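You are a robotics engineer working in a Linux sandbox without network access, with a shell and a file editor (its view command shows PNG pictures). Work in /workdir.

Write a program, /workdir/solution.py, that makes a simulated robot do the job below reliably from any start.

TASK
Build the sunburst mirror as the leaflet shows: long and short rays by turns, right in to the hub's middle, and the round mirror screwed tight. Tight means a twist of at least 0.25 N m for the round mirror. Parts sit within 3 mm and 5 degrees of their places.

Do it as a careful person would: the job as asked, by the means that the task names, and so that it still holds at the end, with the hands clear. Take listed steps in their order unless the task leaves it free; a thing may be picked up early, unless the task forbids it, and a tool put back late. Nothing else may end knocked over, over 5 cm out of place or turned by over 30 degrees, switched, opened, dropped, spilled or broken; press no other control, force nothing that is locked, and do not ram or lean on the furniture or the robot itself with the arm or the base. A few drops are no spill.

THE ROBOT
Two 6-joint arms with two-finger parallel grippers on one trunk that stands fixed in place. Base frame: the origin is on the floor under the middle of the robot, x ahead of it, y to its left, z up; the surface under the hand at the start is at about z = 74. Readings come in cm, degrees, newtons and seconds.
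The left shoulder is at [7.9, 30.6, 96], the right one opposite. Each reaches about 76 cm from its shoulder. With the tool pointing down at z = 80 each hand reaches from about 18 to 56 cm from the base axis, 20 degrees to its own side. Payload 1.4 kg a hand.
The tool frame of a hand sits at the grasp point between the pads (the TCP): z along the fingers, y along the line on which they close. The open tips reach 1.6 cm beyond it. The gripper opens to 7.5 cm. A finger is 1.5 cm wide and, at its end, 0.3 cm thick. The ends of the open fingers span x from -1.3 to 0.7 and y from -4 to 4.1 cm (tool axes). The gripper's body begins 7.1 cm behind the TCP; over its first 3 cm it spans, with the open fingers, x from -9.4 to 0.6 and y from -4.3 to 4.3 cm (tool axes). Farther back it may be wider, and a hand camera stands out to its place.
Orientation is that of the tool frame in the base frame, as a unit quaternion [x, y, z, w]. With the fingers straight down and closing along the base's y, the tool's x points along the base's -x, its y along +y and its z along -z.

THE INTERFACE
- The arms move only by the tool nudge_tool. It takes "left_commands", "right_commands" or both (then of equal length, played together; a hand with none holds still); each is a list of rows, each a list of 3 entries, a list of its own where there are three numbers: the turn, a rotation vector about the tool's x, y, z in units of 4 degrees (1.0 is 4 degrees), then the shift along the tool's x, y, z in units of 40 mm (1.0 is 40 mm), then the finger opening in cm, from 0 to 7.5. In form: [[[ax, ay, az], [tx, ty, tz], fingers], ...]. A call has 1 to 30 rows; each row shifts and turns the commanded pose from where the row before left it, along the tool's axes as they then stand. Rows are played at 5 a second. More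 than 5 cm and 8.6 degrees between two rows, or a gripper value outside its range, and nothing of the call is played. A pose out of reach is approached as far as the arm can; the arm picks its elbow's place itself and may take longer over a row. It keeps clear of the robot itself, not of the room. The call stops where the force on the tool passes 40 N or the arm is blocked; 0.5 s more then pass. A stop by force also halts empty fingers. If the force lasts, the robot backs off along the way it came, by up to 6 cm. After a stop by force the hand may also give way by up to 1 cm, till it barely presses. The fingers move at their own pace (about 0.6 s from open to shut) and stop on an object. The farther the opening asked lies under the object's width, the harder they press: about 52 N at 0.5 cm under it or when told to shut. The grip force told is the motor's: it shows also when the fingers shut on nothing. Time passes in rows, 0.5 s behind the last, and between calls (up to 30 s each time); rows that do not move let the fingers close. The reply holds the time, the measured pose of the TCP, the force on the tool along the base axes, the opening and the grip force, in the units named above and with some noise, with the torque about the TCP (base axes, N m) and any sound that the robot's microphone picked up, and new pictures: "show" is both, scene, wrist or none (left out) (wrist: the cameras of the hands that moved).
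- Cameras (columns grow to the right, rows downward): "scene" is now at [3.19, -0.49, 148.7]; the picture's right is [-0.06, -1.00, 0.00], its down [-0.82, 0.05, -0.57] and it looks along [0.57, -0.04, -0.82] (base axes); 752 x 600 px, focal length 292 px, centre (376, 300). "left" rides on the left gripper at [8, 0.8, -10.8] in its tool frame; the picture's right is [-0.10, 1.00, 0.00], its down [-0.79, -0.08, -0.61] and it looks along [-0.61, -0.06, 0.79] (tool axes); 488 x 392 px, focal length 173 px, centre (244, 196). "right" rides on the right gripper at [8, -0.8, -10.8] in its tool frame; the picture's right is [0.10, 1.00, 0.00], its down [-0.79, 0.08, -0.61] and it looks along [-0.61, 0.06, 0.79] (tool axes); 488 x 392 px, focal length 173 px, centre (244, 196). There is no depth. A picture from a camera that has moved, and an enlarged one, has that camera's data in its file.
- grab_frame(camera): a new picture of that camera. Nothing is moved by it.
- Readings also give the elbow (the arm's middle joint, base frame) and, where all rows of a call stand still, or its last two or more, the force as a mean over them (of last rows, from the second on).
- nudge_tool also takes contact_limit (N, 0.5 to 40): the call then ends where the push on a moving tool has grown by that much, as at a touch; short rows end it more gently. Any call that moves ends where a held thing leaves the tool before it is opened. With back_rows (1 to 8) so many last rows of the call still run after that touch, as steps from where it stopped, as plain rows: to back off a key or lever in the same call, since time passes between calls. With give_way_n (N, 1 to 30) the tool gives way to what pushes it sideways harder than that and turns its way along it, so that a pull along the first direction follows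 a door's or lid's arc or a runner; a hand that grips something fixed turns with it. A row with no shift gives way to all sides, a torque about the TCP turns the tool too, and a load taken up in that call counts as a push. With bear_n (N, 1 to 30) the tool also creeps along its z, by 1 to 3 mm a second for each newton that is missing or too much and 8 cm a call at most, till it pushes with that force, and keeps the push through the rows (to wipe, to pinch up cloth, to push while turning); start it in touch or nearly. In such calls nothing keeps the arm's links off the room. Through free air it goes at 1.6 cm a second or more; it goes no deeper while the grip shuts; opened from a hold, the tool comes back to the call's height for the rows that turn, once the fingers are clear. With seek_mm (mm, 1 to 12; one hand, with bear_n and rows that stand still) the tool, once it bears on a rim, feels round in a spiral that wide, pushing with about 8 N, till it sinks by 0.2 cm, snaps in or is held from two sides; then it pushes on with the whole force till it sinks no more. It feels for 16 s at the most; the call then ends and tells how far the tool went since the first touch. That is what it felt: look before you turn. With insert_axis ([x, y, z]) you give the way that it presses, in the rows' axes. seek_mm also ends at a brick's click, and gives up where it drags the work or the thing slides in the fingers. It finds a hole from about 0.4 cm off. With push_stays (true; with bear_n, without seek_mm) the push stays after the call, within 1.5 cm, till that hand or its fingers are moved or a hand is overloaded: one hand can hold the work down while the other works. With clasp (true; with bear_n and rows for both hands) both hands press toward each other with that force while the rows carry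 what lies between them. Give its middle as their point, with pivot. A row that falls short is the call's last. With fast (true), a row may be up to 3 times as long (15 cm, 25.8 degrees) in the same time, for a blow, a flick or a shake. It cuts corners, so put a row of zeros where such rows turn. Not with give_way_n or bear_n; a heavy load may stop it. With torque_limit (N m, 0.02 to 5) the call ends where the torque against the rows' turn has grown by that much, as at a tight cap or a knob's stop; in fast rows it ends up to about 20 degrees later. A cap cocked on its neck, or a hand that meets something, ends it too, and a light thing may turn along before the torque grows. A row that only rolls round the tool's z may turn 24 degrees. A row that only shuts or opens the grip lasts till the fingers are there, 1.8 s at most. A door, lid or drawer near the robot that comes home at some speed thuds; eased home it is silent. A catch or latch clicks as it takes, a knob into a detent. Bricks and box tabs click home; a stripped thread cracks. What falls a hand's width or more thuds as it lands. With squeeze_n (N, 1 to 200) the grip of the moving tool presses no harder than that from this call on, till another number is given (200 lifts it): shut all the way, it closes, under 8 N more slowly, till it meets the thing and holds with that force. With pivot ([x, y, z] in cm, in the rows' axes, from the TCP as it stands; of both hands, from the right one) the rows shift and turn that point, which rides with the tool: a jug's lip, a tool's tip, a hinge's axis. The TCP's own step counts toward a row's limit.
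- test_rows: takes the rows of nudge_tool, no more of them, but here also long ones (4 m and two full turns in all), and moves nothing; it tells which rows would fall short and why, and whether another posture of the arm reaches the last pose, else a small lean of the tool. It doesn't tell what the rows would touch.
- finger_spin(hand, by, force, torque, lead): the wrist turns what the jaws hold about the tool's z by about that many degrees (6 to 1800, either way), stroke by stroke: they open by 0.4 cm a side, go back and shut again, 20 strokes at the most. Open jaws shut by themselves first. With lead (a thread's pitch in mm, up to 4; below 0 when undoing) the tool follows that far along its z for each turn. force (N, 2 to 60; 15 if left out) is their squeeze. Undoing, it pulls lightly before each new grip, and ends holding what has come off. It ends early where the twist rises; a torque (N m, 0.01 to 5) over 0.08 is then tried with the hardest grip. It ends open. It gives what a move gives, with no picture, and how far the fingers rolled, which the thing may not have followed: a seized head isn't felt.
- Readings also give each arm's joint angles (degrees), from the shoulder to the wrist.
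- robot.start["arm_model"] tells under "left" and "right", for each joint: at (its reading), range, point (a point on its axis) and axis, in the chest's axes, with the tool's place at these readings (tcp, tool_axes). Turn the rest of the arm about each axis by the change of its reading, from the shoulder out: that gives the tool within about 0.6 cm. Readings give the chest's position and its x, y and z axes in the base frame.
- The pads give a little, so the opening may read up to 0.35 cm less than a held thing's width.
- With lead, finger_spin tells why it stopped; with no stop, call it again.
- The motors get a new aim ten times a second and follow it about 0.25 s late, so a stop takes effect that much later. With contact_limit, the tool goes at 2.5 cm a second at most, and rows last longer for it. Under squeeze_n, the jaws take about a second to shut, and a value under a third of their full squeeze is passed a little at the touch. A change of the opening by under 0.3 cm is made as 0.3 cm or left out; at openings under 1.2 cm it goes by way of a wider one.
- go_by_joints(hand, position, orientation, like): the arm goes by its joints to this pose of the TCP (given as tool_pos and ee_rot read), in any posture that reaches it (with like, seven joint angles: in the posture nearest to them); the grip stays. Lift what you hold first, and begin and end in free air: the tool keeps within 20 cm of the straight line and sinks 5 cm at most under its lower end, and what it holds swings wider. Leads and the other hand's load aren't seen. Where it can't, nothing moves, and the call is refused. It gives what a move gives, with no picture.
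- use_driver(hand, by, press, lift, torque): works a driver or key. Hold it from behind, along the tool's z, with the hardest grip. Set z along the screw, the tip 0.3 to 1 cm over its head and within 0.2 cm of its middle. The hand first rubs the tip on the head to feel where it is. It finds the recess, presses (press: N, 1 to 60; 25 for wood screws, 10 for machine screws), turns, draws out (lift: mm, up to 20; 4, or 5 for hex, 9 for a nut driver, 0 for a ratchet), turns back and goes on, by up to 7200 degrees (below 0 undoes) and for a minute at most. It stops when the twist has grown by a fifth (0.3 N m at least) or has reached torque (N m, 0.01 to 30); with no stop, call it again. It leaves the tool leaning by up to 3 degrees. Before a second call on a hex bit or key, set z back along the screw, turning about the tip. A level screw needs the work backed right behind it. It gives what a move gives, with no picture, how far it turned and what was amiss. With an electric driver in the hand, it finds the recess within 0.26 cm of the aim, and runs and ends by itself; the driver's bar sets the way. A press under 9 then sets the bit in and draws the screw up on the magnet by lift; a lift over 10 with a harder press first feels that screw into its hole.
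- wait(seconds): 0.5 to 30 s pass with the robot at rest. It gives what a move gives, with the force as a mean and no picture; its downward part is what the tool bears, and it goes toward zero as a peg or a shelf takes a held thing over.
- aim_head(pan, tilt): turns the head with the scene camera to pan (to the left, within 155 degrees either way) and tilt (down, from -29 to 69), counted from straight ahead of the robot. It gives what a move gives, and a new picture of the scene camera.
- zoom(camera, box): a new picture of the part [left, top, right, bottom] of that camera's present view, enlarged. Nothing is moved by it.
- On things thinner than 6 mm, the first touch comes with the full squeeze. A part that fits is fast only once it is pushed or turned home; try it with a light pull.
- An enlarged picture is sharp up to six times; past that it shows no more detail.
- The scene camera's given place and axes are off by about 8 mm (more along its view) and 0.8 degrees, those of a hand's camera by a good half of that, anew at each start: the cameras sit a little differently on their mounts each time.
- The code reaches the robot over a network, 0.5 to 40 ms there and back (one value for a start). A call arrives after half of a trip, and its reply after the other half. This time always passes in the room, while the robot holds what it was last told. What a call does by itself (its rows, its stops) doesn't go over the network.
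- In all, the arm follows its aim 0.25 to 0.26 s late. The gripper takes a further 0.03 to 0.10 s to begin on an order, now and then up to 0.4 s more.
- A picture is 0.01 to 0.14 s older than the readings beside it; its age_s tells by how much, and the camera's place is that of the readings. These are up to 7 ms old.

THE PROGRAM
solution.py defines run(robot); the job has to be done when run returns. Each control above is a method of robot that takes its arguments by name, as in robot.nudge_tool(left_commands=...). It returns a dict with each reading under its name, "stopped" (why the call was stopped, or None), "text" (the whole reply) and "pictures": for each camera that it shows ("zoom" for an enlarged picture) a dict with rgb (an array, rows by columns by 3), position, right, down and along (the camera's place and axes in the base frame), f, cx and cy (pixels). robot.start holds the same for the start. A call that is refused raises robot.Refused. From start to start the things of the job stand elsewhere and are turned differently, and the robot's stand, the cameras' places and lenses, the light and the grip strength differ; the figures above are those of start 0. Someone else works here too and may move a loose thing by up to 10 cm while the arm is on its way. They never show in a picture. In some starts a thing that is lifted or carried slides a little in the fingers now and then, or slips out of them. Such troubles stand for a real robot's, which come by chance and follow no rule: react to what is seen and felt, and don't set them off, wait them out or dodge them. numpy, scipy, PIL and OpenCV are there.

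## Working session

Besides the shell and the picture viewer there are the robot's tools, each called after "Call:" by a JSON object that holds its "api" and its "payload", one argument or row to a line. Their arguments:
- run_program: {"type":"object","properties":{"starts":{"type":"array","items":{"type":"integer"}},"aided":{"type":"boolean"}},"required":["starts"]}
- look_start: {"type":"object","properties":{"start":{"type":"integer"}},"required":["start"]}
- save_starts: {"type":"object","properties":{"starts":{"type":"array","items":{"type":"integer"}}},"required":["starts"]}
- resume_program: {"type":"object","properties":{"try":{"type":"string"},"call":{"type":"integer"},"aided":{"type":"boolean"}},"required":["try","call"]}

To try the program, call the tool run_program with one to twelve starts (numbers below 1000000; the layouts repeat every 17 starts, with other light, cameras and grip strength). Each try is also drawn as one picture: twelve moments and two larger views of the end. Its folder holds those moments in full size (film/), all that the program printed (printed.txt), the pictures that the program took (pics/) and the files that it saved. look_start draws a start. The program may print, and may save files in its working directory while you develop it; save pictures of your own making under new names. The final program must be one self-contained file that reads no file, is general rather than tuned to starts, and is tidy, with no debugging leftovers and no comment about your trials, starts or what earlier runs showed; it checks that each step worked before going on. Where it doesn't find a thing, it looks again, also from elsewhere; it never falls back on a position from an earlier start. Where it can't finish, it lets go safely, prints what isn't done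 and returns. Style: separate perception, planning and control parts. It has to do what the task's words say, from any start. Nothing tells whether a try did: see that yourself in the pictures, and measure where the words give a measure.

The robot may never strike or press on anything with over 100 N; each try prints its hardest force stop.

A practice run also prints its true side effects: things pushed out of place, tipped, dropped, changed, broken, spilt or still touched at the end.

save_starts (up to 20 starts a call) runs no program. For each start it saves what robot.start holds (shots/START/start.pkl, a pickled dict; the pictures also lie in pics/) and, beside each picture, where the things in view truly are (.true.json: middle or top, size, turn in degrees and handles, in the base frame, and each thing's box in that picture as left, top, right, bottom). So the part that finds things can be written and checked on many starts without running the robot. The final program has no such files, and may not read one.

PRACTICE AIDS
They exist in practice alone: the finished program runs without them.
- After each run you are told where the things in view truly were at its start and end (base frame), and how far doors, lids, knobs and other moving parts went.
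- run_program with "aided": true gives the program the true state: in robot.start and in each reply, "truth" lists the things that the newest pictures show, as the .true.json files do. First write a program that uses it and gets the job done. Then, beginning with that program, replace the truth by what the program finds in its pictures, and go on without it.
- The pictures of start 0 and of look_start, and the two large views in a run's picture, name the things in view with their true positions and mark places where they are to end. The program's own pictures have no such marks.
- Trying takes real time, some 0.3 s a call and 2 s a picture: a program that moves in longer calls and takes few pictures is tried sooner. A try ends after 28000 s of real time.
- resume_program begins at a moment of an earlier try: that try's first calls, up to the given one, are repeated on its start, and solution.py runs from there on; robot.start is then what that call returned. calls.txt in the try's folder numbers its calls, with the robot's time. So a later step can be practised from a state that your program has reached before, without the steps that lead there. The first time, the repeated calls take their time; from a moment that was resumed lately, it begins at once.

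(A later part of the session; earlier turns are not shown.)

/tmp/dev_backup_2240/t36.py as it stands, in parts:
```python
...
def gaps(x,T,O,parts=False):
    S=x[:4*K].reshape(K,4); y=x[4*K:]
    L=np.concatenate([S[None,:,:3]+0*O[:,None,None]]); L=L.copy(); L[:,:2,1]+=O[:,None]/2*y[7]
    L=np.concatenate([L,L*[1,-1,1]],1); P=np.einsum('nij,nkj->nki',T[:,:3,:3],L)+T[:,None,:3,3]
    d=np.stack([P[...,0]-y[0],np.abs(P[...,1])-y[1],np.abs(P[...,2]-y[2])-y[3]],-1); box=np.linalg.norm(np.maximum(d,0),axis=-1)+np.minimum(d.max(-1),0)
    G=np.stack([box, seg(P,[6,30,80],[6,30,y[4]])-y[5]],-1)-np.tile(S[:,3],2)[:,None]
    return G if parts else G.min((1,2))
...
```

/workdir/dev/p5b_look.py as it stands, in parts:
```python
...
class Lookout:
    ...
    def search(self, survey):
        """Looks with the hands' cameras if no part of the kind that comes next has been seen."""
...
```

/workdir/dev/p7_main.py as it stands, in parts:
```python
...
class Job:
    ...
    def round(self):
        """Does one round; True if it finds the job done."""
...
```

```bash
cd /workdir/dev; cat p6_work.py
```

```text
# ---------------------------------------------------------------------------
# Control: the steps of the job
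# ---------------------------------------------------------------------------

SLOT_DEPTH = TOOTH_TOP - SLOT_FLOOR
ENTRY = SLOT_DEPTH - 0.1
WIDEST_GAP = 0.15
SNUG, TIGHT = 0.2, 0.55


class Step:
    def __init__(self, hands):
        self.hands, self.bench, self.planner = hands, hands.bench, hands.planner


class HubStep(Step):
    """Draws the hub by its stud to where the rays have room."""

    def run(self):
        hub, plan = self.bench.hub, self.planner.drag()
        if plan is None:
            raise Blocked("the hub's stud is out of reach")
        side, first, last = plan
        arm = self.hands.take_arm(side)
        arm.opening = 3.0
        self.hands.travel(arm, shift(z=3.5) @ first)
        fit = locate_hub(arm.look(outline_points(hub, 1.5)), hub.pose, self.bench.filled)
        error = place_of(fit.pose) - place_of(hub.pose)
        note("drag", side, tilt_of(first), error, fit.support, fit.count)  #dbg
        if fit.support < 0.55 or norm(error) > 1.8:
            raise Lost("the hub isn't where it was seen")
        first, last = shift(*error) @ first, shift(z=error[2]) @ last
        arm.glide(first, 1.0)
        arm.settle(first @ shift(*STUD_GRIP), shift(*STUD_GRIP))
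        arm.grip(0.0)
        if not 0.35 < arm.width < 1.1:
            raise Lost("the fingers missed the hub's stud")
        lead = np.zeros(3)
        for _ in range(4):
            arm.glide(shift(*lead) @ last, 1.0, STUD_GRIP)
            short = (carry(last, STUD_GRIP) - carry(arm.pose, STUD_GRIP)) * [1, 1, 0]
            note("  short", arm.width, short)  #dbg
            if not 0.3 < norm(short) < 3.0:
                break
            lead += short
        self.hands.release(arm, 2.2)
        hub.pose = shift(*self.planner.spot) @ turn(z=yaw_of(hub.pose))


class CheckStep(Step):
    """Looks closely at the rays in their slots, and pushes in those that stand off the hub's middle."""

    def run(self):
        for _ in range(6):
            gaps = self.measure(self.bench.filled)
            wide = [slot for slot, gap in gaps.items() if gap > WIDEST_GAP + 0.04 * len(self.bench.stacked)]
            note("GAPS", np.array([gaps[slot] for slot in sorted(gaps)]), wide); report()  #dbg
            for slot in wide:
                self.push_in(slot, gaps[slot])
            if not wide:
                return

    def sight(self, camera, slots, blind=False):
        """A picture of the hub with the rays in these slots, and the hub's pose in it."""
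        bench = self.bench
        rays = [Part(bench.filled[slot], bench.hub.pose @ slot_pose(slot)) for slot in slots]
        view = camera.look(np.concatenate([outline_points(part, 1.2) for part in [bench.hub] + rays]))
        fit = (follow_hub if blind else locate_hub)(view, bench.hub.pose, bench.filled, shadows_of(bench.stacked))
        note("   check", twist(inverse(bench.hub.pose) @ fit.pose), fit.support, fit.count)  #dbg
        if fit.support < 0.55 or fit.count < 25:
            raise Lost("the hub isn't where it was")
        bench.move_hub(on_table(fit.pose))
        return view, fit.pose

    def cameras(self, doubts):
        """The head's camera, then a hand's at one side after another, as long as rays are in doubt."""
        hands = self.hands
        hands.clear()
        yield hands.head
        for roll in (0.0, -100.0, 100.0, 50.0, -50.0):
            if doubts:
                target = np.mean([place_of(self.bench.hub.pose @ slot_pose(slot)) for slot in doubts], 0)
                arm = hands.take_arm(nearer_side(target))
                hands.face(arm, target, roll)
                yield arm

    def measure(self, slots):
        """The gaps of the rays in these slots. A wide one counts only when a second view agrees."""
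        bench, gaps, doubts = self.bench, {}, set(slots)
        for camera in self.cameras(doubts):
            view, seat = self.sight(camera, doubts)
            for slot in sorted(doubts):
                gap = gap_in_slot(view, seat, slot, bench.filled[slot], bool(bench.stacked))
                if gap is not None:
                    if gap < 0.7 or slot in gaps:
                        doubts.remove(slot)
                    gaps[slot] = min(gap, gaps.get(slot, gap))
        if doubts:
            bench.filled = {slot: kind for slot, kind in bench.filled.items() if slot not in doubts}
            raise Lost("a ray isn't in its slot")
        return gaps

    def push_in(self, slot, gap):
        choice = self.planner.push_hold(slot)
        if choice is None:
            return
        side, hold = choice
        arm, place = self.hands.take_arm(side), slot_pose(slot) @ shift(gap)
        arm.opening, local = 2.4, inverse(hold) @ shift(4.5)
        self.hands.travel(arm, self.bench.hub.pose @ place @ hold @ shift(z=-3.0))
        pose = self.sight(arm, [slot], hold[0, 0] > 0)[1] @ place @ hold
        arm.glide(pose, 0.8)
        arm.settle(pose @ local, local, [0.15, 0.04, 0.15, 1.5, 1.5, 0.8])
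        arm.grip(0.0)
        before = arm.pose  #dbg
        if arm.width > GRIP_WIDTHS["long"][0]:
            arm.settle(arm.pose @ local @ shift(-gap - 0.04), local, [0.04, 0.06, 0.1, 1.5, 1.5, 0.8], 5)
        note("  PUSH", slot, gap, side, hold[0, 0] > 0, arm.width, twist(inverse(before @ local) @ arm.pose @ local))  #dbg
        self.hands.release(arm, 1.1)


class RayStep(Step):
    """Puts the rays of one kind into their slots."""

    def run(self, kind):
        moved = False
        for _ in range(SLOTS):
            rays = self.bench.loose_of(kind)
            choice = self.planner.next_ray(kind) if rays else None
            if choice is None and (moved or not rays):
                return
            moved = choice is None
            if moved:
                self.hands.move_aside(rays)
                continue
            ray, grasp, slot = choice
            note("SLOT", slot, kind, bearing(carry(self.bench.hub.pose @ slot_pose(slot), [1, 0, 0]) - place_of(self.bench.hub.pose)))  #dbg
            arm = self.hands.pick(ray, grasp)
            if arm.width > SQUARE_GRIP:
                self.hands.lay_down(arm)
                continue
            self.planner.tried.append((grasp.style, slot))
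            self.insert(arm, slot)
            CheckStep(self.hands).measure([slot])
            report()  #dbg

    def sight(self, arm, seat, slot, held, blind):
        """Finds the held ray and the hub in one picture, and gives the hub's pose."""
        load = self.hands.load
        self.hands.check_load(arm)
        near = carry(seat @ turn(z=slot * SLOT_STEP), ring(7.5 if blind else 6.0, 1.0, 8) + [1.5, 0.0, 0.0])
        view = arm.look(np.concatenate([near, outline_points(Part(load.kind, arm.pose @ held), 0.8)]))
        ray = locate_held_ray(view, load.kind, arm.pose, held)
        hub = (follow_hub if blind else locate_hub)(view, seat, self.bench.filled, shadow_of(load.model, ray.pose))
        note("   held", twist(inverse(held) @ inverse(arm.pose) @ ray.pose), ray.support, ray.count, "hub", twist(inverse(seat) @ hub.pose), hub.support, hub.count)  #dbg
        if hub.support < (0.65 if blind else 0.55) or hub.count < 15 or ray.support < 0.5:
            raise Lost("the hub or the held ray isn't seen")
        load.pose = inverse(arm.pose) @ ray.pose
        return hub.pose

    def insert(self, arm, slot):
        """Lines the ray up over its slot, lowers it short of the middle, then pushes it in."""
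        load, hub = self.hands.load, self.bench.hub
        held, seat, blind = load.pose, hub.pose, load.pose[0, 0] > 0
        bias, spare, rests = 0.0, 0.2 * blind, False

        def goal(gap, rise):
            return seat @ slot_pose(slot) @ shift(gap, 0.0, rise - bias) @ inverse(load.pose)

        if blind:
            self.hands.face(arm, place_of(seat), arm.solve(goal(0.0, 0.0))[5])
        else:
            self.hands.travel(arm, goal(0.45, SLOT_DEPTH + 1.8))
        seat = self.sight(arm, seat, slot, held, False)
        held, hub.pose = load.pose, on_table(seat)
        if blind:
            self.hands.travel(arm, goal(0.45, SLOT_DEPTH + 1.5))
        for _ in range(12):
            place, end = seat @ slot_pose(slot) @ shift(z=-bias), carry(load.pose, [1.2, 0.0, 0.0])
            off = twist(inverse(place) @ arm.pose @ load.pose)
            if off[2] < SLOT_DEPTH - 0.35 + 0.4 * bias:
                note("     in", off)  #dbg
                if abs(off[1] + 1.3 * sind(off[5])) < (0.11 if off[2] > 0.15 else 0.22):
                    break
                if bias > 0.5:
                    raise Blocked("a ray has come down beside its slot")
                bias += 0.3  # beside the slot, the ray must be higher than it seems
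                continue
            if not arm.reaches(goal(0.5, ENTRY), -6.0) or abs(load.pose[2, 1] * load.pose[2, 2]) > 0.2:
                raise Blocked("a ray has slid too far in the fingers")
            slant = arm.arc(end) @ place[:3, :3]
            slant /= slant[2]
            entry = off[:3] - slant * (off[2] - ENTRY)
            note("     off", off, entry)  #dbg
            gap, hover = 0.5 + 0.4 * spare, 0.3 + spare
            lined_up = abs(entry[1] + 1.3 * sind(off[5])) < 0.08 and abs(off[5]) < 1.5 and -0.25 < entry[0] - gap < 0.3
            if lined_up and off[2] < ENTRY + hover + 0.3 and not rests:
                arm.dip(off[2] - 0.22, end)
                rests = carry(inverse(place) @ arm.pose, end)[2] > ENTRY
            else:
                pose, tip = shift(*place[:3, :3] @ slant * hover) @ goal(gap, ENTRY), load.pose @ shift(1.2)
                if off[2] > ENTRY + hover + 0.6 or rests:
                    arm.glide(shift(z=0.1) @ pose, 0.8)
                rests = not arm.settle(pose @ tip, tip, [0.15, 0.04, 0.12, 1.2, 1.0, 0.7])
            spare = min(spare + 0.25 * rests, 0.7)
            if rests: note("     RESTS", spare)  #dbg
            seat = self.sight(arm, seat, slot, held, blind)
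        else:
            raise Blocked("a ray won't go into its slot")
        for beyond in (0.3, 0.45):
            arm.glide(goal(-beyond, 0.1), 0.3)
            off = twist(inverse(place) @ arm.pose @ load.pose)
            if off[0] < 0.22:
                break
        note("     end", off)  #dbg
        if off[2] > 0.35:
            arm.dip(off[2] - 0.15, end)
        self.bench.filled[slot], hub.pose = load.kind, on_table(seat)
        self.hands.release(arm, 1.1)


class DiscStep(Step):
    """What the plate and the mirror share: both go over the stud."""

    def take(self, kind):
        CheckStep(self.hands).run()
        part = self.bench.loose_of(kind)[0]
        grasps = self.planner.disc_grasps(part, self.bench.hub.pose @ shift(z=STUD_TOP))
        if not grasps:
            self.hands.rake(part)
        return self.hands.pick(part, grasps[0])

    def sight(self, arm, seat, held, blind):
        """Finds the held part and the hub in one picture, and gives the hub's pose."""
        load = self.hands.load
        self.hands.check_load(arm)
        view = arm.look(np.concatenate([carry(seat, ring(11.0, 1.8, 12)), outline_points(Part(load.kind, arm.pose @ held), 0.8)]))
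        disc = locate_held_disc(view, load.model, arm.pose, held)
        covers = [Part(load.kind, disc.pose)] + [plate_on(seat)] * len(self.bench.stacked)
        hub = (follow_hub if blind else locate_hub)(view, seat, self.bench.filled, shadows_of(covers))
        note("   held", twist(inverse(held) @ inverse(arm.pose) @ disc.pose), disc.support, disc.count, "hub", twist(inverse(seat) @ hub.pose), hub.support, hub.count)  #dbg
        if hub.support < 0.5 or hub.count < 15 or disc.support < 0.5:
            raise Lost(f"the hub or the held {NAMES[load.kind]} isn't seen")
        load.pose = inverse(arm.pose) @ disc.pose
        return hub.pose

    def goal(self, seat, yaw, height):
        """The tool's pose that has the held part at this height over the hub."""
        return seat @ shift(z=height) @ turn(z=yaw - yaw_of(seat)) @ inverse(self.hands.load.pose)

    def thread(self, arm, yaw):
        """Lines the held part up over the stud and lowers it till the stud is in its hole."""
        load, seat = self.hands.load, self.bench.hub.pose
        self.hands.travel(arm, self.goal(seat, yaw, STUD_TOP + 1.5))
        seat = self.sight(arm, seat, load.pose, False)
        held = load.pose
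        for _ in range(12):
            end = place_of(load.pose)
            off = carry(inverse(seat) @ arm.pose, end) - [0.0, 0.0, STUD_TOP]
            slant = arm.arc(end) @ seat[:3, :3]
            slant /= slant[2]
            entry = off - slant * (off[2] + 0.1)
            note("     off", off, entry, tilt_of(inverse(seat) @ arm.pose @ load.pose))  #dbg
            if off[2] < (-0.1 if norm(off[:2]) < 0.1 else -0.25):
                return seat
            if not arm.reaches(self.goal(seat, yaw, STUD_TOP), -6.0):
                raise Blocked(f"the {NAMES[load.kind]} has slid too far in the fingers")
            if off[2] < 0.5 and norm(entry[:2]) < 0.1:
                arm.dip(off[2] + 0.5, end)
            else:
                pose = shift(*seat[:3, :3] @ slant * 0.35) @ self.goal(seat, yaw, STUD_TOP - 0.1)
                if off[2] > 0.9:
                    arm.glide(shift(z=0.1) @ pose, 0.8)
                arm.settle(pose @ load.pose, load.pose, [0.05, 0.05, 0.12, 1.0, 1.0, 3.0])
            seat = self.sight(arm, seat, held, True)
        raise Blocked(f"the {NAMES[load.kind]} won't go over the stud")


class PlateStep(DiscStep):
    """Lays the plate over the stud onto the rays."""

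    def run(self):
        arm = self.take("plate")
        top = shift(*carry(self.bench.hub.pose, [0.0, 0.0, STUD_TOP]))
        yaw = self.planner.best_yaw(arm.side, top, inverse(self.hands.load.pose), hand_points(arm.width))[1]
        seat = self.thread(arm, yaw)
        arm.glide(self.goal(seat, yaw, PLATE_SEAT + 0.05), 0.3)
        self.bench.stacked = [plate_on(on_table(seat))]
        self.hands.release(arm, 1.5)


class MirrorStep(DiscStep):
    """Sets the mirror on the stud and screws it down, pressing so that the hub stays put."""

    def run(self):
        arm = self.take("mirror") if self.bench.lacking("mirror") else self.hands.take_arm("left")
        if self.hands.load:
            self.set_on(arm)
        hold, first, last = self.plan_stroke(arm, [mirror_hold(lean) for lean in MIRROR_LEANS])
        if arm.opening < 7.0 or flat_distance(place_of(arm.pose), place_of(self.bench.hub.pose)) > 3.0:
            arm.opening = 7.4
            self.hands.travel(arm, shift(z=3.0) @ self.axis(first) @ hold)
            self.sight_stack(arm)
            arm.glide(self.axis(first) @ hold, 1.0)
        for _ in range(40):
            height = self.sight_stack(arm)
            self.clasp(arm, hold, first)
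            yaw, torque = self.screw(arm, hold, first, last)
            arm.grip(7.4, squeeze_n=200.0)
            if torque > SNUG and min(height, self.sight_stack(arm)) > MIRROR_SEAT + 0.25:
                self.unscrew(arm, hold, yaw, first)
            elif torque >= TIGHT or torque > TIGHT - 0.15 and yaw < first - 150.0:
                self.bench.tight = True
                return arm.glide(arm.pose @ shift(z=-3.0), 1.5)
            else:
                arm.roam(self.circle(arm, hold, yaw, first))
        raise Blocked("the mirror doesn't get tight")

    def plan_stroke(self, arm, holds):
        stroke = self.planner.stroke(arm.side, carry(self.bench.hub.pose, [0.0, 0.0, STUD_TOP]), holds)
        if stroke is None:
            raise Blocked("the hand can't turn over the hub")
        return stroke

    def axis(self, yaw):
        return self.bench.stacked[-1].pose @ turn(z=yaw)

    def set_on(self, arm):
        """Sets the held mirror on the stud, gives it a first turn and lets go."""
        _, first, last = self.plan_stroke(arm, [inverse(self.hands.load.pose)])
        seat = self.thread(arm, first)
        hold, self.hands.load = inverse(self.hands.load.pose), None
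        self.bench.stacked.append(Part("mirror", shift(*place_of(seat)[:2], (arm.pose @ inverse(hold))[2, 3])))
        arm.follow(self.circle(arm, hold, first, last), 4.0)
        arm.grip(7.4)
        arm.roam(self.circle(arm, hold, last, first))

    def sight_stack(self, arm):
        """Finds the mirror and the hub, and gives how high the mirror stands on the hub."""
        hub, mirror = self.bench.hub, self.bench.stacked[-1]
        view = arm.look(carry(mirror.pose, ring(11.0, 0.0, 12)))
        disc = locate_disc(view, mirror)
        guess = shift(*place_of(disc.pose)[:2], TABLE) @ turn(z=yaw_of(hub.pose))
        covers = [Part("mirror", disc.pose), plate_on(guess)]
        seat = locate_turned_hub(view, guess, self.bench.filled, shadows_of(covers))
        off = twist(inverse(seat.pose) @ disc.pose)
        note("   see", off[:5], disc.support, "hub", twist(seat.pose), seat.support)  #dbg
        if disc.support < 0.55 or seat.support < 0.55 or norm(off[:2]) > 0.45:
            raise Lost("the mirror isn't on the stud")
        self.bench.move_hub(on_table(seat.pose))
        mirror.pose = shift(*place_of(disc.pose))
        return off[2]

    def circle(self, arm, hold, start, end):
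        """The joints on the hand's way round the mirror's axis."""
        shares = eased(math.ceil(abs(end - start) / 7.5) + 1)
        return [arm.solve(self.axis(start + share * (end - start)) @ hold) for share in shares]

    def clasp(self, arm, hold, yaw):
        arm.settle(self.axis(yaw), inverse(hold), [0.09, 0.09, 0.15, 1.5, 1.5, 3.0], 5)
        before = twist(inverse(self.axis(yaw) @ hold) @ arm.pose)  #dbg
        arm.grip(0.0, squeeze_n=40.0)
        note("  clasp", before, arm.width)  #dbg
        if arm.width < GRIP_WIDTHS["mirror"][0]:
            raise Lost("the fingers missed the mirror")

    def screw(self, arm, hold, yaw, last):
        """Turns the clasped mirror on to the last yaw or till it is tight; gives the yaw and the torque reached."""
        torque = 0.0
        trace = []  #dbg
        while yaw > last + 1.0 and torque < TIGHT:
            step, press = (5.0, 16.0) if torque > SNUG else (16.0, 8.0)
            start, yaw = yaw, max(yaw - step, last)
            arm.follow(self.circle(arm, hold, start, yaw), press)
            torque = abs(arm.torque)
            trace.append(arm.torque)  #dbg
        note("  stroke", np.array(trace), self.hands.link.reply[arm.side + "_force"], twist(inverse(self.axis(yaw) @ hold) @ arm.pose))  #dbg
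        return yaw, torque

    def unscrew(self, arm, hold, yaw, first):
        """Frees a mirror that jams before it is down."""
        self.clasp(arm, hold, yaw)
        arm.follow(self.circle(arm, hold, yaw, first), 4.0)
        arm.grip(7.4, squeeze_n=200.0)
```

```bash
cd /workdir/dev; cat > t80.py <<'E'
import glob,re,sys,numpy as np
pats=sys.argv[1:] or ['03[89]','04*']
for f in sorted(sum([glob.glob('/workdir/runs/%s_*/notes.txt'%p) for p in pats],[])):
    T=[l for l in open(f) if 'TRUE hub' in l]
    def parse(l):
        m=re.search(r'TRUE hub \[(.*?)\] (\S+) gaps(.*)',l)
        return np.array(eval(m.group(1))),float(m.group(2)),[float(g.split(':')[1]) for g in m.group(3).split()]
    P=[parse(l) for l in T]
    if not P or len(P[-1][2])<14: print(f.split('/')[-2],'incomplete'); continue
    b=[p for p in P if p[0][2]<75.65][-1]; e=P[-1]
    print(f.split('/')[-2],'before max %.2f'%max(b[2]),'end top3',np.sort(e[2])[-3:],'shift',np.round(e[0][:2]-b[0][:2],1),'turn',e[1]-b[1],'hub',b[0][:2])
E
python3 t80.py
```

```text
Traceback (most recent call last):
  File "/workdir/dev/t80.py", line 8, in <module>
    P=[parse(l) for l in T]
       ~~~~~^^^
  File "/workdir/dev/t80.py", line 7, in parse
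    return np.array(eval(m.group(1))),float(m.group(2)),[float(g.split(':')[1]) for g in m.group(3).split()]
                                                         ~~~~~^^^^^^^^^^^^^^^^^
ValueError: could not convert string to float: '-0.37/75.6/10'
```

```bash
cd /workdir/dev; grep -E 'GAPS|PUSH' ../runs/044_start48/notes.txt | cut -c1-200; awk -F'[][ ]' '$2>=645' ../runs/044_start48/notes.txt | grep -E 'see|clasp|stroke' | cut -c1-260 | head -50
```

```text
[570 948s v161] GAPS [ 0.   -0.03  0.03  0.01  0.21  0.04  0.03  0.15  0.01  0.13 -0.    0.06 -0.   -0.03] [4]
[582 965s v162]   PUSH 4 0.21 left True 1.09 [-0.1  -0.03 -0.   -0.08  0.21  0.04]
[592 988s v165] GAPS [ 0.01 -0.02  0.05  0.02  0.2   0.01 -0.    0.14 -0.03  0.11 -0.01  0.03 -0.01 -0.04] [4]
[603 1004s v166]   PUSH 4 0.20 left True 1.09 [-0.16  0.04  0.01 -0.16  0.15 -0.02]
[608 1012s v167] GAPS [ 0.01 -0.01  0.05  0.02  0.12  0.01 -0.01 -0.12 -0.03  0.11  0.01  0.03 -0.   -0.03] []
[645 1059s v178] GAPS [ 0.04  0.03  0.02  0.01  0.14  0.03  0.01  0.08 -0.    0.08 -0.    0.05  0.01  0.01] []
[647 1065s v179]   see [-0.49 -0.58  0.77 -1.25  0.78 -0.  ] 1.00 77 pitch -0.1 
[668 1101s v183]    see [-0.02 -0.06  3.02 -0.74 -0.08] 0.87 hub [39.81 11.3  73.73  0.74  0.08  8.21] 0.95
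[675 1108s v183]   clasp [ 0.02 -0.01 -0.04 -0.74 -1.01 -0.28] 5.66
[687 1126s v183]   stroke [0.09 0.06 0.05 0.05 0.1  0.08 0.09 0.1  0.07 0.05 0.07 0.07] [0.9, -0.5, 7.6] [ 0.25 -0.06  0.14 -0.03  0.28 -0.65]
[691 1134s v184]    see [-0.03 -0.02  2.81 -0.66 -0.15] 0.97 hub [39.74 11.24 73.78  0.66  0.15  7.75] 0.97
[694 1137s v184]   clasp [-0.06 -0.    0.09 -0.44  0.32 -0.4 ] 5.68
[706 1156s v184]   stroke [0.07 0.05 0.11 0.07 0.06 0.06 0.03 0.08 0.04 0.06 0.05 0.04] [0.1, 0.8, 6.2] [ 0.04 -0.05  0.32  0.09 -0.21 -0.74]
[710 1163s v185]    see [-0.03 -0.02  2.72 -0.58 -0.25] 0.98 hub [39.64 11.17 73.78  0.58  0.25  7.6 ] 0.96
[713 1166s v185]   clasp [-0.06  0.08  0.05 -0.12 -0.14 -0.45] 5.68
[725 1185s v185]   stroke [0.08 0.06 0.05 0.07 0.06 0.07 0.09 0.06 0.06 0.01 0.09 0.06] [-2.5, 1.8, 8.1] [ 0.09 -0.05  0.23  0.31 -0.07 -0.6 ]
[729 1193s v186]    see [-0.03 -0.02  2.64 -0.47 -0.23] 0.97 hub [39.56 11.19 73.8   0.47  0.23  7.43] 0.99
[735 1199s v186]   clasp [ 0.01 -0.05 -0.   -0.08  0.43  0.21] 5.66
[747 1217s v186]   stroke [0.06 0.06 0.06 0.07 0.08 0.07 0.08 0.06 0.05 0.08 0.07 0.05] [-2.4, 2.4, 7.6] [ 0.13  0.    0.21  0.21  0.04 -0.62]
[751 1225s v187]    see [-0.02 -0.01  2.56 -0.47 -0.16] 0.97 hub [39.54 11.12 73.83  0.47  0.16  7.17] 0.97
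[754 1228s v187]   clasp [-0.07 -0.08 -0.05 -0.09 -0.01 -0.02] 5.68
[766 1247s v187]   stroke [0.07 0.08 0.03 0.06 0.07 0.01 0.05 0.04 0.05 0.06 0.1  0.04] [-0.9, 0.7, 7.1] [ 0.11 -0.02  0.19 -0.06 -0.   -0.87]
[770 1254s v188]    see [-0.02 -0.02  2.5  -0.47 -0.18] 0.96 hub [39.52 11.11 73.85  0.47  0.18  6.94] 0.97
[773 1258s v188]   clasp [ 0.   -0.05 -0.02  0.14 -0.06 -0.1 ] 5.63
[785 1276s v188]   stroke [0.06 0.02 0.07 0.04 0.04 0.08 0.07 0.07 0.08 0.12 0.05 0.03] [0.1, -1.0, 7.2] [ 0.07 -0.02  0.22  0.13 -0.11 -1.22]
[789 1284s v189]    see [-0.   -0.02  2.43 -0.48 -0.2 ] 0.98 hub [39.44 11.01 73.81  0.48  0.2   6.43] 0.97
[792 1287s v189]   clasp [-0.05  0.06  0.13 -0.41  0.27 -0.45] 5.71
[808 1309s v189]   stroke [0.07 0.08 0.03 0.08 0.08 0.1  0.18 0.26 0.31 0.32 0.38 0.43 0.47 0.46 0.53 0.57] [-1.9, -0.2, 13.4] [ 0.1  -0.14  0.54 -0.01  0.17 -3.41]
[811 1311s v190]    see [-0.    0.01  2.5   0.11 -0.03] 0.87 hub [39.46 10.93 73.83 -0.11  0.03  5.24] 0.95
```

```bash
cd /workdir/dev; sed -i "s/float(g.split(':')\[1\])/float(g.split(':')[1].split('\/')[0])/" t80.py; python3 t80.py
```

```text
038_start10 before max 0.10 end top3 [0.11 0.16 0.16] shift [-0.3 -0.3] turn -3.0 hub [35.5  6.9]
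038_start12 before max 0.14 end top3 [0.03 0.04 0.04] shift [-0.1  0.1] turn -3.0 hub [37.6  2.9]
038_start8 before max 0.06 end top3 [0.07 0.07 0.1 ] shift [-0.1 -0.3] turn -2.0 hub [40.3 -0.2]
038_start9 before max 0.15 end top3 [0.1  0.1  0.14] shift [-0.5 -0.5] turn -6.0 hub [45.5  6.6]
039_start11 before max 0.06 end top3 [0.03 0.03 0.03] shift [0.1 0. ] turn -3.0 hub [36.1  6.5]
039_start13 before max 1.11 end top3 [0.09 0.09 0.51] shift [-0.3 -0.1] turn -4.0 hub [46.1  3.6]
039_start15 before max 0.20 end top3 [0.08 0.09 0.1 ] shift [ 0.  -0.2] turn -2.0 hub [36.9  0.4]
039_start16 before max 0.21 end top3 [0.09 0.1  0.1 ] shift [-0.1  0. ] turn -4.0 hub [37.1  6.7]
040_start0 before max 0.16 end top3 [0.05 0.12 0.12] shift [-0.3 -0.1] turn -4.0 hub [36.4 -2.8]
040_start1 before max 0.12 end top3 [0.   0.04 0.1 ] shift [-0.1  0. ] turn -3.0 hub [38.5  2.9]
040_start2 incomplete
040_start3 before max 0.05 end top3 [0.01 0.01 0.02] shift [-0.1 -0.1] turn -5.0 hub [36.2  7.3]
040_start5 before max 0.14 end top3 [0.13 0.14 0.16] shift [-0.7 -0.1] turn -5.0 hub [39.6 -0.1]
040_start7 before max 0.17 end top3 [0.07 0.09 0.09] shift [-0.1  0. ] turn -3.0 hub [37.2 -2.8]
041_start19 incomplete
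041_start27 before max 0.07 end top3 [0.1  0.12 0.14] shift [-0.3 -0.5] turn 355.0 hub [35.5  6.5]
041_start28 before max 0.14 end top3 [0.03 0.08 0.14] shift [-0.1  0. ] turn -3.0 hub [35.9  6.4]
041_start30 before max 0.19 end top3 [0.13 0.15 0.15] shift [-0.2  0. ] turn -2.0 hub [45.1  2.1]
041_start32 before max 0.20 end top3 [0.03 0.04 0.04] shift [ 0.  -0.2] turn -2.0 hub [37.1  1. ]
041_start33 before max 0.06 end top3 [0.06 0.09 0.11] shift [-0.3 -0.2] turn -2.0 hub [36.4  6.8]
043_start21 before max 0.20 end top3 [0.03 0.06 0.09] shift [-0.1 -0.1] turn -3.0 hub [37.2  6.8]
043_start23 before max 0.15 end top3 [0.03 0.08 0.08] shift [-0.2 -0.2] turn -3.0 hub [37.6  6.7]
043_start31 incomplete
043_start47 before max 0.14 end top3 [0.1  0.12 0.12] shift [-0.4  0.1] turn -2.0 hub [45.4  2.4]
043_start49 before max 0.14 end top3 [0.03 0.06 0.12] shift [-0.1 -0.2] turn -3.0 hub [37.2  1. ]
043_start53 before max 0.12 end top3 [0.02 0.03 0.03] shift [-0.1  0. ] turn -2.0 hub [37.5 -2.7]
044_start45 before max 0.12 end top3 [0.06 0.06 0.07] shift [-0.1 -0.1] turn -2.0 hub [36.5  6.4]
044_start48 before max 0.22 end top3 [0.19 0.19 0.22] shift [-0.7 -0.4] turn -6.0 hub [40.9 11. ]
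044_start55 before max 0.12 end top3 [0.04 0.04 0.08] shift [-0.4  0. ] turn -7.0 hub [36.8  6.6]
044_start57 before max 0.09 end top3 [0.03 0.09 0.12] shift [-0.3 -0.2] turn -3.0 hub [37.8  7.2]
044_start58 before max 0.08 end top3 [0.07 0.08 0.11] shift [-0.3 -0.1] turn -3.0 hub [37.2 -2.7]
044_start64 before max 0.09 end top3 [0.03 0.05 0.05] shift [ 0.  -0.1] turn -3.0 hub [45.3  2. ]
```

```bash
cd /workdir/dev; cat p7_main.py; cat p4_ctl.py
```

```text
# ---------------------------------------------------------------------------
# The job
# ---------------------------------------------------------------------------

TROUBLES = (Lost, Blocked, ValueError, ArithmeticError, LookupError, cv2.error)
MOST_ROUNDS, MOST_IDLE_ROUNDS = 70, 16
MOST_ROUNDS, MOST_IDLE_ROUNDS = 30, 9  #dbg


class Job:
    """Works in rounds: clear the hands, look over the table, then do the step that is due."""

    def __init__(self, robot):
        self.hands = Hands(robot)
        self.bench, self.planner = self.hands.bench, self.hands.planner
        self.lookout = Lookout(self.hands)
        self.gaps = {}

    def run(self):
        built = []
        while len(built) < MOST_ROUNDS and built.count(max(built, default=0)) < MOST_IDLE_ROUNDS:
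            try:
                if self.round():
                    break
            except TROUBLES as trouble:
                print(f"Looking again: {trouble}.")
                note("TROUBLE", trouble, "" if isinstance(trouble, (Lost, Blocked)) else __import__("traceback").format_exc())  #dbg
            built.append(len(self.bench.built()))
        self.finish()

    def round(self):
        """Does one round; True if it finds the job done."""
        if "scene" not in self.hands.calibration.told:
            self.begin()
        self.hands.clear()
        checkpoint(self.hands.link.calls, self)  #dbg
        doubtful = self.lookout.survey()
        if doubtful:
            CheckStep(self.hands).measure(doubtful)
        if self.bench.tight and not self.bench.lacking("mirror"):
            self.gaps = CheckStep(self.hands).measure(self.bench.filled)
            note("FINAL", np.array([self.gaps[slot] for slot in sorted(self.gaps)]))  #dbg
            return True
        self.step()
        return False

    def begin(self):
        for side, arm in self.hands.arms.items():
            arm.roam(swing_path(side, arm.joints, self.hands.rest(side), 3.3))
        self.hands.head.aim()

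    def step(self):
        hands, bench, kind = self.hands, self.bench, self.bench.next_kind()
        sides = self.lookout.uncalibrated() if not bench.filled else []
        if sides:
            for side in sides:
                self.lookout.calibrate(side)
            return
        if not bench.lacking("mirror"):
            return MirrorStep(hands).run()
        must_move = self.planner.choose_spot() and kind in RAYS
        in_the_way = [part for part in self.planner.in_the_way(self.planner.spot) if must_move or part.kind != kind]
        if in_the_way and kind in RAYS:
            hands.move_aside(in_the_way)
        elif must_move:
            HubStep(hands).run()
        elif not bench.loose_of(kind):
            raise Lost(f"a {NAMES[kind]} isn't seen")
        elif kind in RAYS:
            RayStep(hands).run(kind)
        else:
            (PlateStep if kind == "plate" else MirrorStep)(hands).run()

    def finish(self):
        """Leaves the hands empty and clear, and tells what isn't done."""
        try:
            self.hands.clear()
        except TROUBLES as trouble:
            print(f"The hands couldn't be taken clear: {trouble}.")
        left = [f"{self.bench.lacking(kind)} x {NAMES[kind]}" for kind in COUNTS if self.bench.lacking(kind) > 0]
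        if left:
            print("Not done, still to go on the hub:", ", ".join(left))
        elif not self.bench.tight:
            print("Not done: the round mirror isn't tight.")
        elif max(self.gaps.values(), default=0.0) > 0.3:
            print(f"Not done: a ray stands {10 * max(self.gaps.values()):.0f} mm off the hub's middle.")
        else:
            print("Done: the sunburst mirror is built and screwed tight.")
        note("END", left, self.bench.tight); report()  #dbg


def run(robot):
    return run_dbg(robot)  #dbg
    Job(robot).run()
# ---------------------------------------------------------------------------
# Control: the arms and the cameras
# ---------------------------------------------------------------------------

FRICTION = {"drag": ([0.27, 0.8, 0.8, 0.5, 0.6, 0.6], [0.27, 1.5, 0.8, 0.5, 0.6, 0.6]),
            "stick": ([0.5, 1.3, 1.1, 0.65, 0.65, 0.7], [0.55, 2.25, 1.05, 0.5, 0.6, 0.7]),
            "gain": ([0.55, 0.75, 0.5, 0.38, 0.35, 0.33], [0.45, 0.45, 0.5, 0.42, 0.35, 0.33])}
STIFFNESS = np.radians([80.0, 80.0, 80.0, 10.0, 10.0, 10.0])
TAP_SCATTER = np.array([0.07, 0.16, 0.2, 0.09, 0.06, 0.05])
JOINT_SETS = [np.array([code >> j & 1 for j in range(6)], bool) for code in range(1, 64)]
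SHOULDER, FOLD = np.eye(6)[1], np.array([0.0, -0.5, 1.0, -0.5, 0.0, 0.0])
COARSE = np.array([0.12, 0.12, 0.12, 1.2, 1.2, 1.2])
REST_SCATTER = np.array([0.12, 0.25, 0.35, 0.25, 0.25, 0.2])
DRIFT_CENTRE = shift(35.0, 0.0, 85.0)
DRIFT_SPREAD = np.diag([1.0, 1.0, 1.0, 4.0, 4.0, 4.0])


class Blocked(Exception):
    """A move was stopped or can't be made."""


class Link:
    """Passes calls on to the robot and keeps the newest readings."""

    def __init__(self, robot):
        self.robot = robot
        self.reply = robot.start
        self.lenses = robot.start["pictures"]
        self.calls = 0  #dbg

    def call(self, name, **arguments):
        try:
            reply = getattr(self.robot, name)(**arguments)
        except self.robot.Refused as refusal:
            raise Blocked(str(refusal)) from refusal
        self.calls += 1  #dbg
        if "left_tool_pos" in reply:
            self.reply = reply
        return reply

    def box_round(self, camera, pose, points):
        """The part of the camera's view, at this pose, that shows the points."""
        whole = View(self.lenses[camera], pose)
        pixels = np.clip(whole.project(points), 0.0, whole.size)
        size = whole.size * np.clip((np.ptp(pixels, axis=0) / whole.size).max(), 1.0 / 6.0, 1.0)
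        corner = np.clip((pixels.min(0) + pixels.max(0) - size) / 2, 0.0, whole.size - size)
        return np.r_[corner, corner + size].tolist()

    def picture(self, camera, box=None):
        reply = self.call("zoom", camera=camera, box=box) if box else self.call("grab_frame", camera=camera)
        TRUTH[:] = reply.get("truth") or []  #dbg
        return reply["pictures"]["zoom" if box else camera]


class Head:
    """The head's camera, which keeps one direction."""

    def __init__(self, link, calibration):
        self.link, self.calibration = link, calibration

    def aim(self):
        picture = self.link.call("aim_head", pan=0.0, tilt=58.0)["pictures"]["scene"]
        self.calibration.told["scene"] = camera_pose(picture)

    def look(self, points=None):
        """A new picture, enlarged round the points."""
        pose = self.calibration.camera("scene")
        picture = self.link.picture("scene", None if points is None else self.link.box_round("scene", pose, points))
        keep_view(None, View(picture, pose), picture)  #dbg
        return View(picture, pose)


def friction(name, joints):
    """A figure of each joint's friction, which changes from the folded to the stretched arm."""
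    folded, stretched = np.array(FRICTION[name])
    return folded + (stretched - folded) * np.clip(to_polar(joints)[1] / 25.0 - 1.0, 0.0, 1.0)


def choose_taps(error, slope):
    """The joint steps that best take away the error, allowing for how each joint scatters."""
    best, steps = error @ error, np.zeros(6)
    for chosen in JOINT_SETS:
        part = slope[:, chosen]
        effect = (part ** 2).sum(0)
        move = -np.linalg.solve(part.T @ part + np.diag(0.03 * effect), part.T @ error)
        left = error + part @ move
        cost = left @ left + 0.4 * effect @ (TAP_SCATTER[chosen] ** 2 + (0.15 * move) ** 2)
        if cost < best:
            best, steps = cost, np.zeros(6)
            steps[chosen] = move
    return steps


class Arm:
    """One arm. Its joints stick, so moves lead them and short taps settle them.

    joints and aim are in the terms of the readings; poses are true ones. Rows only
    add to the robot's aim, so it may drift from the one kept here: doubt tells how far.
    """

    def __init__(self, link, side, calibration):
        self.link, self.side, self.calibration = link, side, calibration
        self.opening, self.shortfalls = 7.5, 0
        self.resume()

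    def resume(self):
        """Takes up control where the robot has set the aim by itself."""
        self.joints = read_joints(self.side, self.link.reply)
        self.aim = self.joints.copy()
        self.doubt = 0.3 ** 2 * DRIFT_SPREAD

    @property
    def pose(self):
        return self.calibration.tool(self.side, self.joints)

    @property
    def width(self):
        return self.link.reply[self.side + "_width"]

    @property
    def torque(self):
        """The torque on the hand about the upright."""
        return self.link.reply[self.side + "_wrist_torque"][2]

    def solve(self, pose):
        return self.calibration.joints(self.side, pose)

    def reaches(self, pose, room=0.0):
        return joint_room(self.solve(pose)) >= room

    def next_rows(self, ahead):
        """Rows for one call of nudge_tool; the aims that they lead through are taken off the list."""
        rows = []
        while ahead and len(rows) < 30:
            step = twist(inverse(tool_pose(self.side, self.aim)) @ tool_pose(self.side, ahead[0]))
            if norm(step[:3]) > 4.9 or norm(step[3:]) > 8.4:
                ahead.insert(0, (self.aim + ahead[0]) / 2)
            else:
                self.aim = ahead.pop(0)
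                rows.append([(step[3:] / 4.0).tolist(), (step[:3] / 4.0).tolist(), float(self.opening)])
        return rows

    def play(self, aims, **options):
        ahead = list(aims)
        while ahead:
            reply = self.link.call("nudge_tool", **{self.side + "_commands": self.next_rows(ahead)}, **options)
            self.joints = read_joints(self.side, reply)
            self.doubt = self.doubt + 0.012 ** 2 * DRIFT_SPREAD
            self.shortfalls = self.shortfalls + 1 if "out of reach" in reply["text"] else 0
            if reply["stopped"] or self.shortfalls:
                miss = np.abs(self.aim - self.joints).max()
                note("STOP", self.side, reply["stopped"], reply[self.side + "_force"], self.joints, self.aim - self.joints, [l for l in reply["text"].splitlines() if "reach" in l])  #dbg
                self.resume()
                if reply["stopped"] or miss > 6.0 or self.shortfalls > 5:
                    raise Blocked(reply["stopped"] or "out of reach")

    def lead_for(self, joints, press):
        """How far the aim must lead the joints for the tool to press down with so many newtons."""
        if not press:
            return 0.0
        rise = slopes(lambda q: place_of(self.calibration.tool(self.side, q)), joints)[1][2]
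        return -press * np.degrees(rise / 100.0) / STIFFNESS

    def follow(self, path, press=0.0):
        """Goes through these joints, leading each by its friction; gives the length of each one's last run."""
        start = self.joints  #dbg
        mark, run, aims = self.joints, np.zeros(6), []
        for joints in path:
            step = np.where(np.abs(joints - mark) > 0.1, joints - mark, 0.0)
            mark, run = mark + step, np.where(step * run < 0, 0.0, run) + step
            aims.append(joints + np.sign(run) * friction("drag", joints) + self.lead_for(joints, press))
        self.play(aims + aims[-1:])
        LOG.append(dict(tag="follow", side=self.side, q0=start, goal=path[-1], q=self.joints, run=run, press=press))  #dbg
        return run

    def drifted(self, drift):
        """The aim after a small shift and turn in the base frame."""
        return arm_joints(self.side, DRIFT_CENTRE @ from_twist(drift) @ inverse(DRIFT_CENTRE) @ tool_pose(self.side, self.aim))

    def roam(self, path):
        """Follows a path through free air and corrects the aim by where the joints come to rest."""
        run = self.follow(path)
        slid = np.abs(run) > 1.0
        surprise = self.joints + slid * np.sign(run) * friction("drag", self.joints) - self.aim
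        slope = slopes(self.drifted, np.zeros(6))[1]
        scatter = np.diag(np.where(slid, REST_SCATTER, 0.75 * friction("stick", self.joints)) ** 2)
        scatter += 0.06 ** 2 * slope[:, :3] @ slope[:, :3].T
        if surprise @ np.linalg.solve(slope @ self.doubt @ slope.T + scatter, surprise) > 25.0:
            self.doubt = self.doubt + 0.1 ** 2 * DRIFT_SPREAD
        gain = self.doubt @ slope.T @ np.linalg.inv(slope @ self.doubt @ slope.T + scatter)
        LOG.append(dict(tag="roam", side=self.side, q=self.joints, run=run, surprise=surprise, fix=gain @ surprise, call=self.link.calls))  #dbg
        self.aim, self.doubt = self.drifted(gain @ surprise), self.doubt - gain @ slope @ self.doubt

    def glide(self, pose, pace=1.5, pivot=(0.0, 0.0, 0.0)):
        offsets = self.calibration.offsets(self.side)
        path = straight_path(self.side, self.joints + offsets, self.solve(pose) + offsets, pace, pivot)
        self.follow([joints - offsets for joints in path])

    def arc(self, point):
        """How a point of the tool moves for each degree of the shoulder alone."""
        return carry(self.calibration.tool(self.side, self.joints + SHOULDER), point) - carry(self.pose, point)

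    def dip(self, depth, point):
        """Lowers a point of the tool by the shoulder alone: the stuck joints keep it on its arc."""
        goal, lead = self.joints[1] + depth / -self.arc(point)[2], friction("stick", self.joints)[1] - 0.15
        for _ in range(3):
            start = self.joints
            self.play([start + SHOULDER * (lead + share * (goal - start[1])) for share in (0.1, 0.4, 0.7, 1.0, 1.0)])
            LOG.append(dict(tag="dip", side=self.side, q0=start, goal=goal, q=self.joints, lead=lead))  #dbg
            if goal - self.joints[1] < 0.25:
                break
            lead += min(goal - self.joints[1], 0.5)

    def settle(self, pose, local, tolerance=COARSE, taps=8):
        """Taps the joints till the frame that rides on the tool at local has the pose; False if something holds it up."""
        goal = inverse(pose)
        extra, joint = np.zeros((2, 6)), np.arange(6)

        def miss(joints):
            return twist(goal @ self.calibration.tool(self.side, joints) @ local) / tolerance

        for _ in range(taps):
            error, slope = slopes(miss, self.joints)
            steps = np.clip(choose_taps(error, slope), -0.7, 0.7)
            if np.abs(error).max() < 1.0 or not steps.any():
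                break
            way, start = np.sign(steps), self.joints
            stick, gain = friction("stick", start), friction("gain", start)
            lead = way * (stick + extra[(way > 0) * 1, joint]) + steps / gain
            self.play([start + lead, start + steps])
            short = way * (steps - (self.joints - start))
            LOG.append(dict(tag="tap", side=self.side, q0=start, steps=steps, q=self.joints, lead=lead, n=_))  #dbg
            extra[(way > 0) * 1, joint] += np.clip(0.6 * short / gain, -0.4, 0.5)
            self.heed_elbow(self.joints[2] - start[2], steps[2])
            if extra.max() > 1.5:
                break
        LOG.append(dict(tag="settle", n=_, err=miss(self.joints) * tolerance, tol=tolerance, extra=extra))  #dbg
        return extra.max() <= 1.5

    def heed_elbow(self, moved, asked):
        """An elbow that creeps by itself shows that the robot's aim lies nearer or farther than the one kept here."""
        crept = moved - np.clip(moved, *sorted((0.0, 2.0 * asked)))
        if abs(crept) > 0.35:
            self.aim = self.aim + FOLD * np.clip(0.7 * crept + 0.2 * np.sign(crept), -1.5, 1.5)
            self.doubt = self.doubt + 0.05 ** 2 * DRIFT_SPREAD

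    def grip(self, opening, **options):
        """Eases the joints, then opens or shuts the fingers."""
        self.play([self.joints])
        self.opening = opening
        self.play([self.aim], **options)

    def look(self, points=None, box=None):
        """A new picture of the hand's camera, enlarged round the points, with the hand masked."""
        if points is not None:
            box = self.link.box_round(self.side, self.calibration.camera(self.side, self.joints), points)
        picture = self.link.picture(self.side, box)
        self.joints = read_joints(self.side, self.link.reply)
        view = View(picture, self.calibration.camera(self.side, self.joints))
        view.mask = hand_mask(view, self.pose, self.width)
        keep_view(self, view, picture)  #dbg
        return view
```

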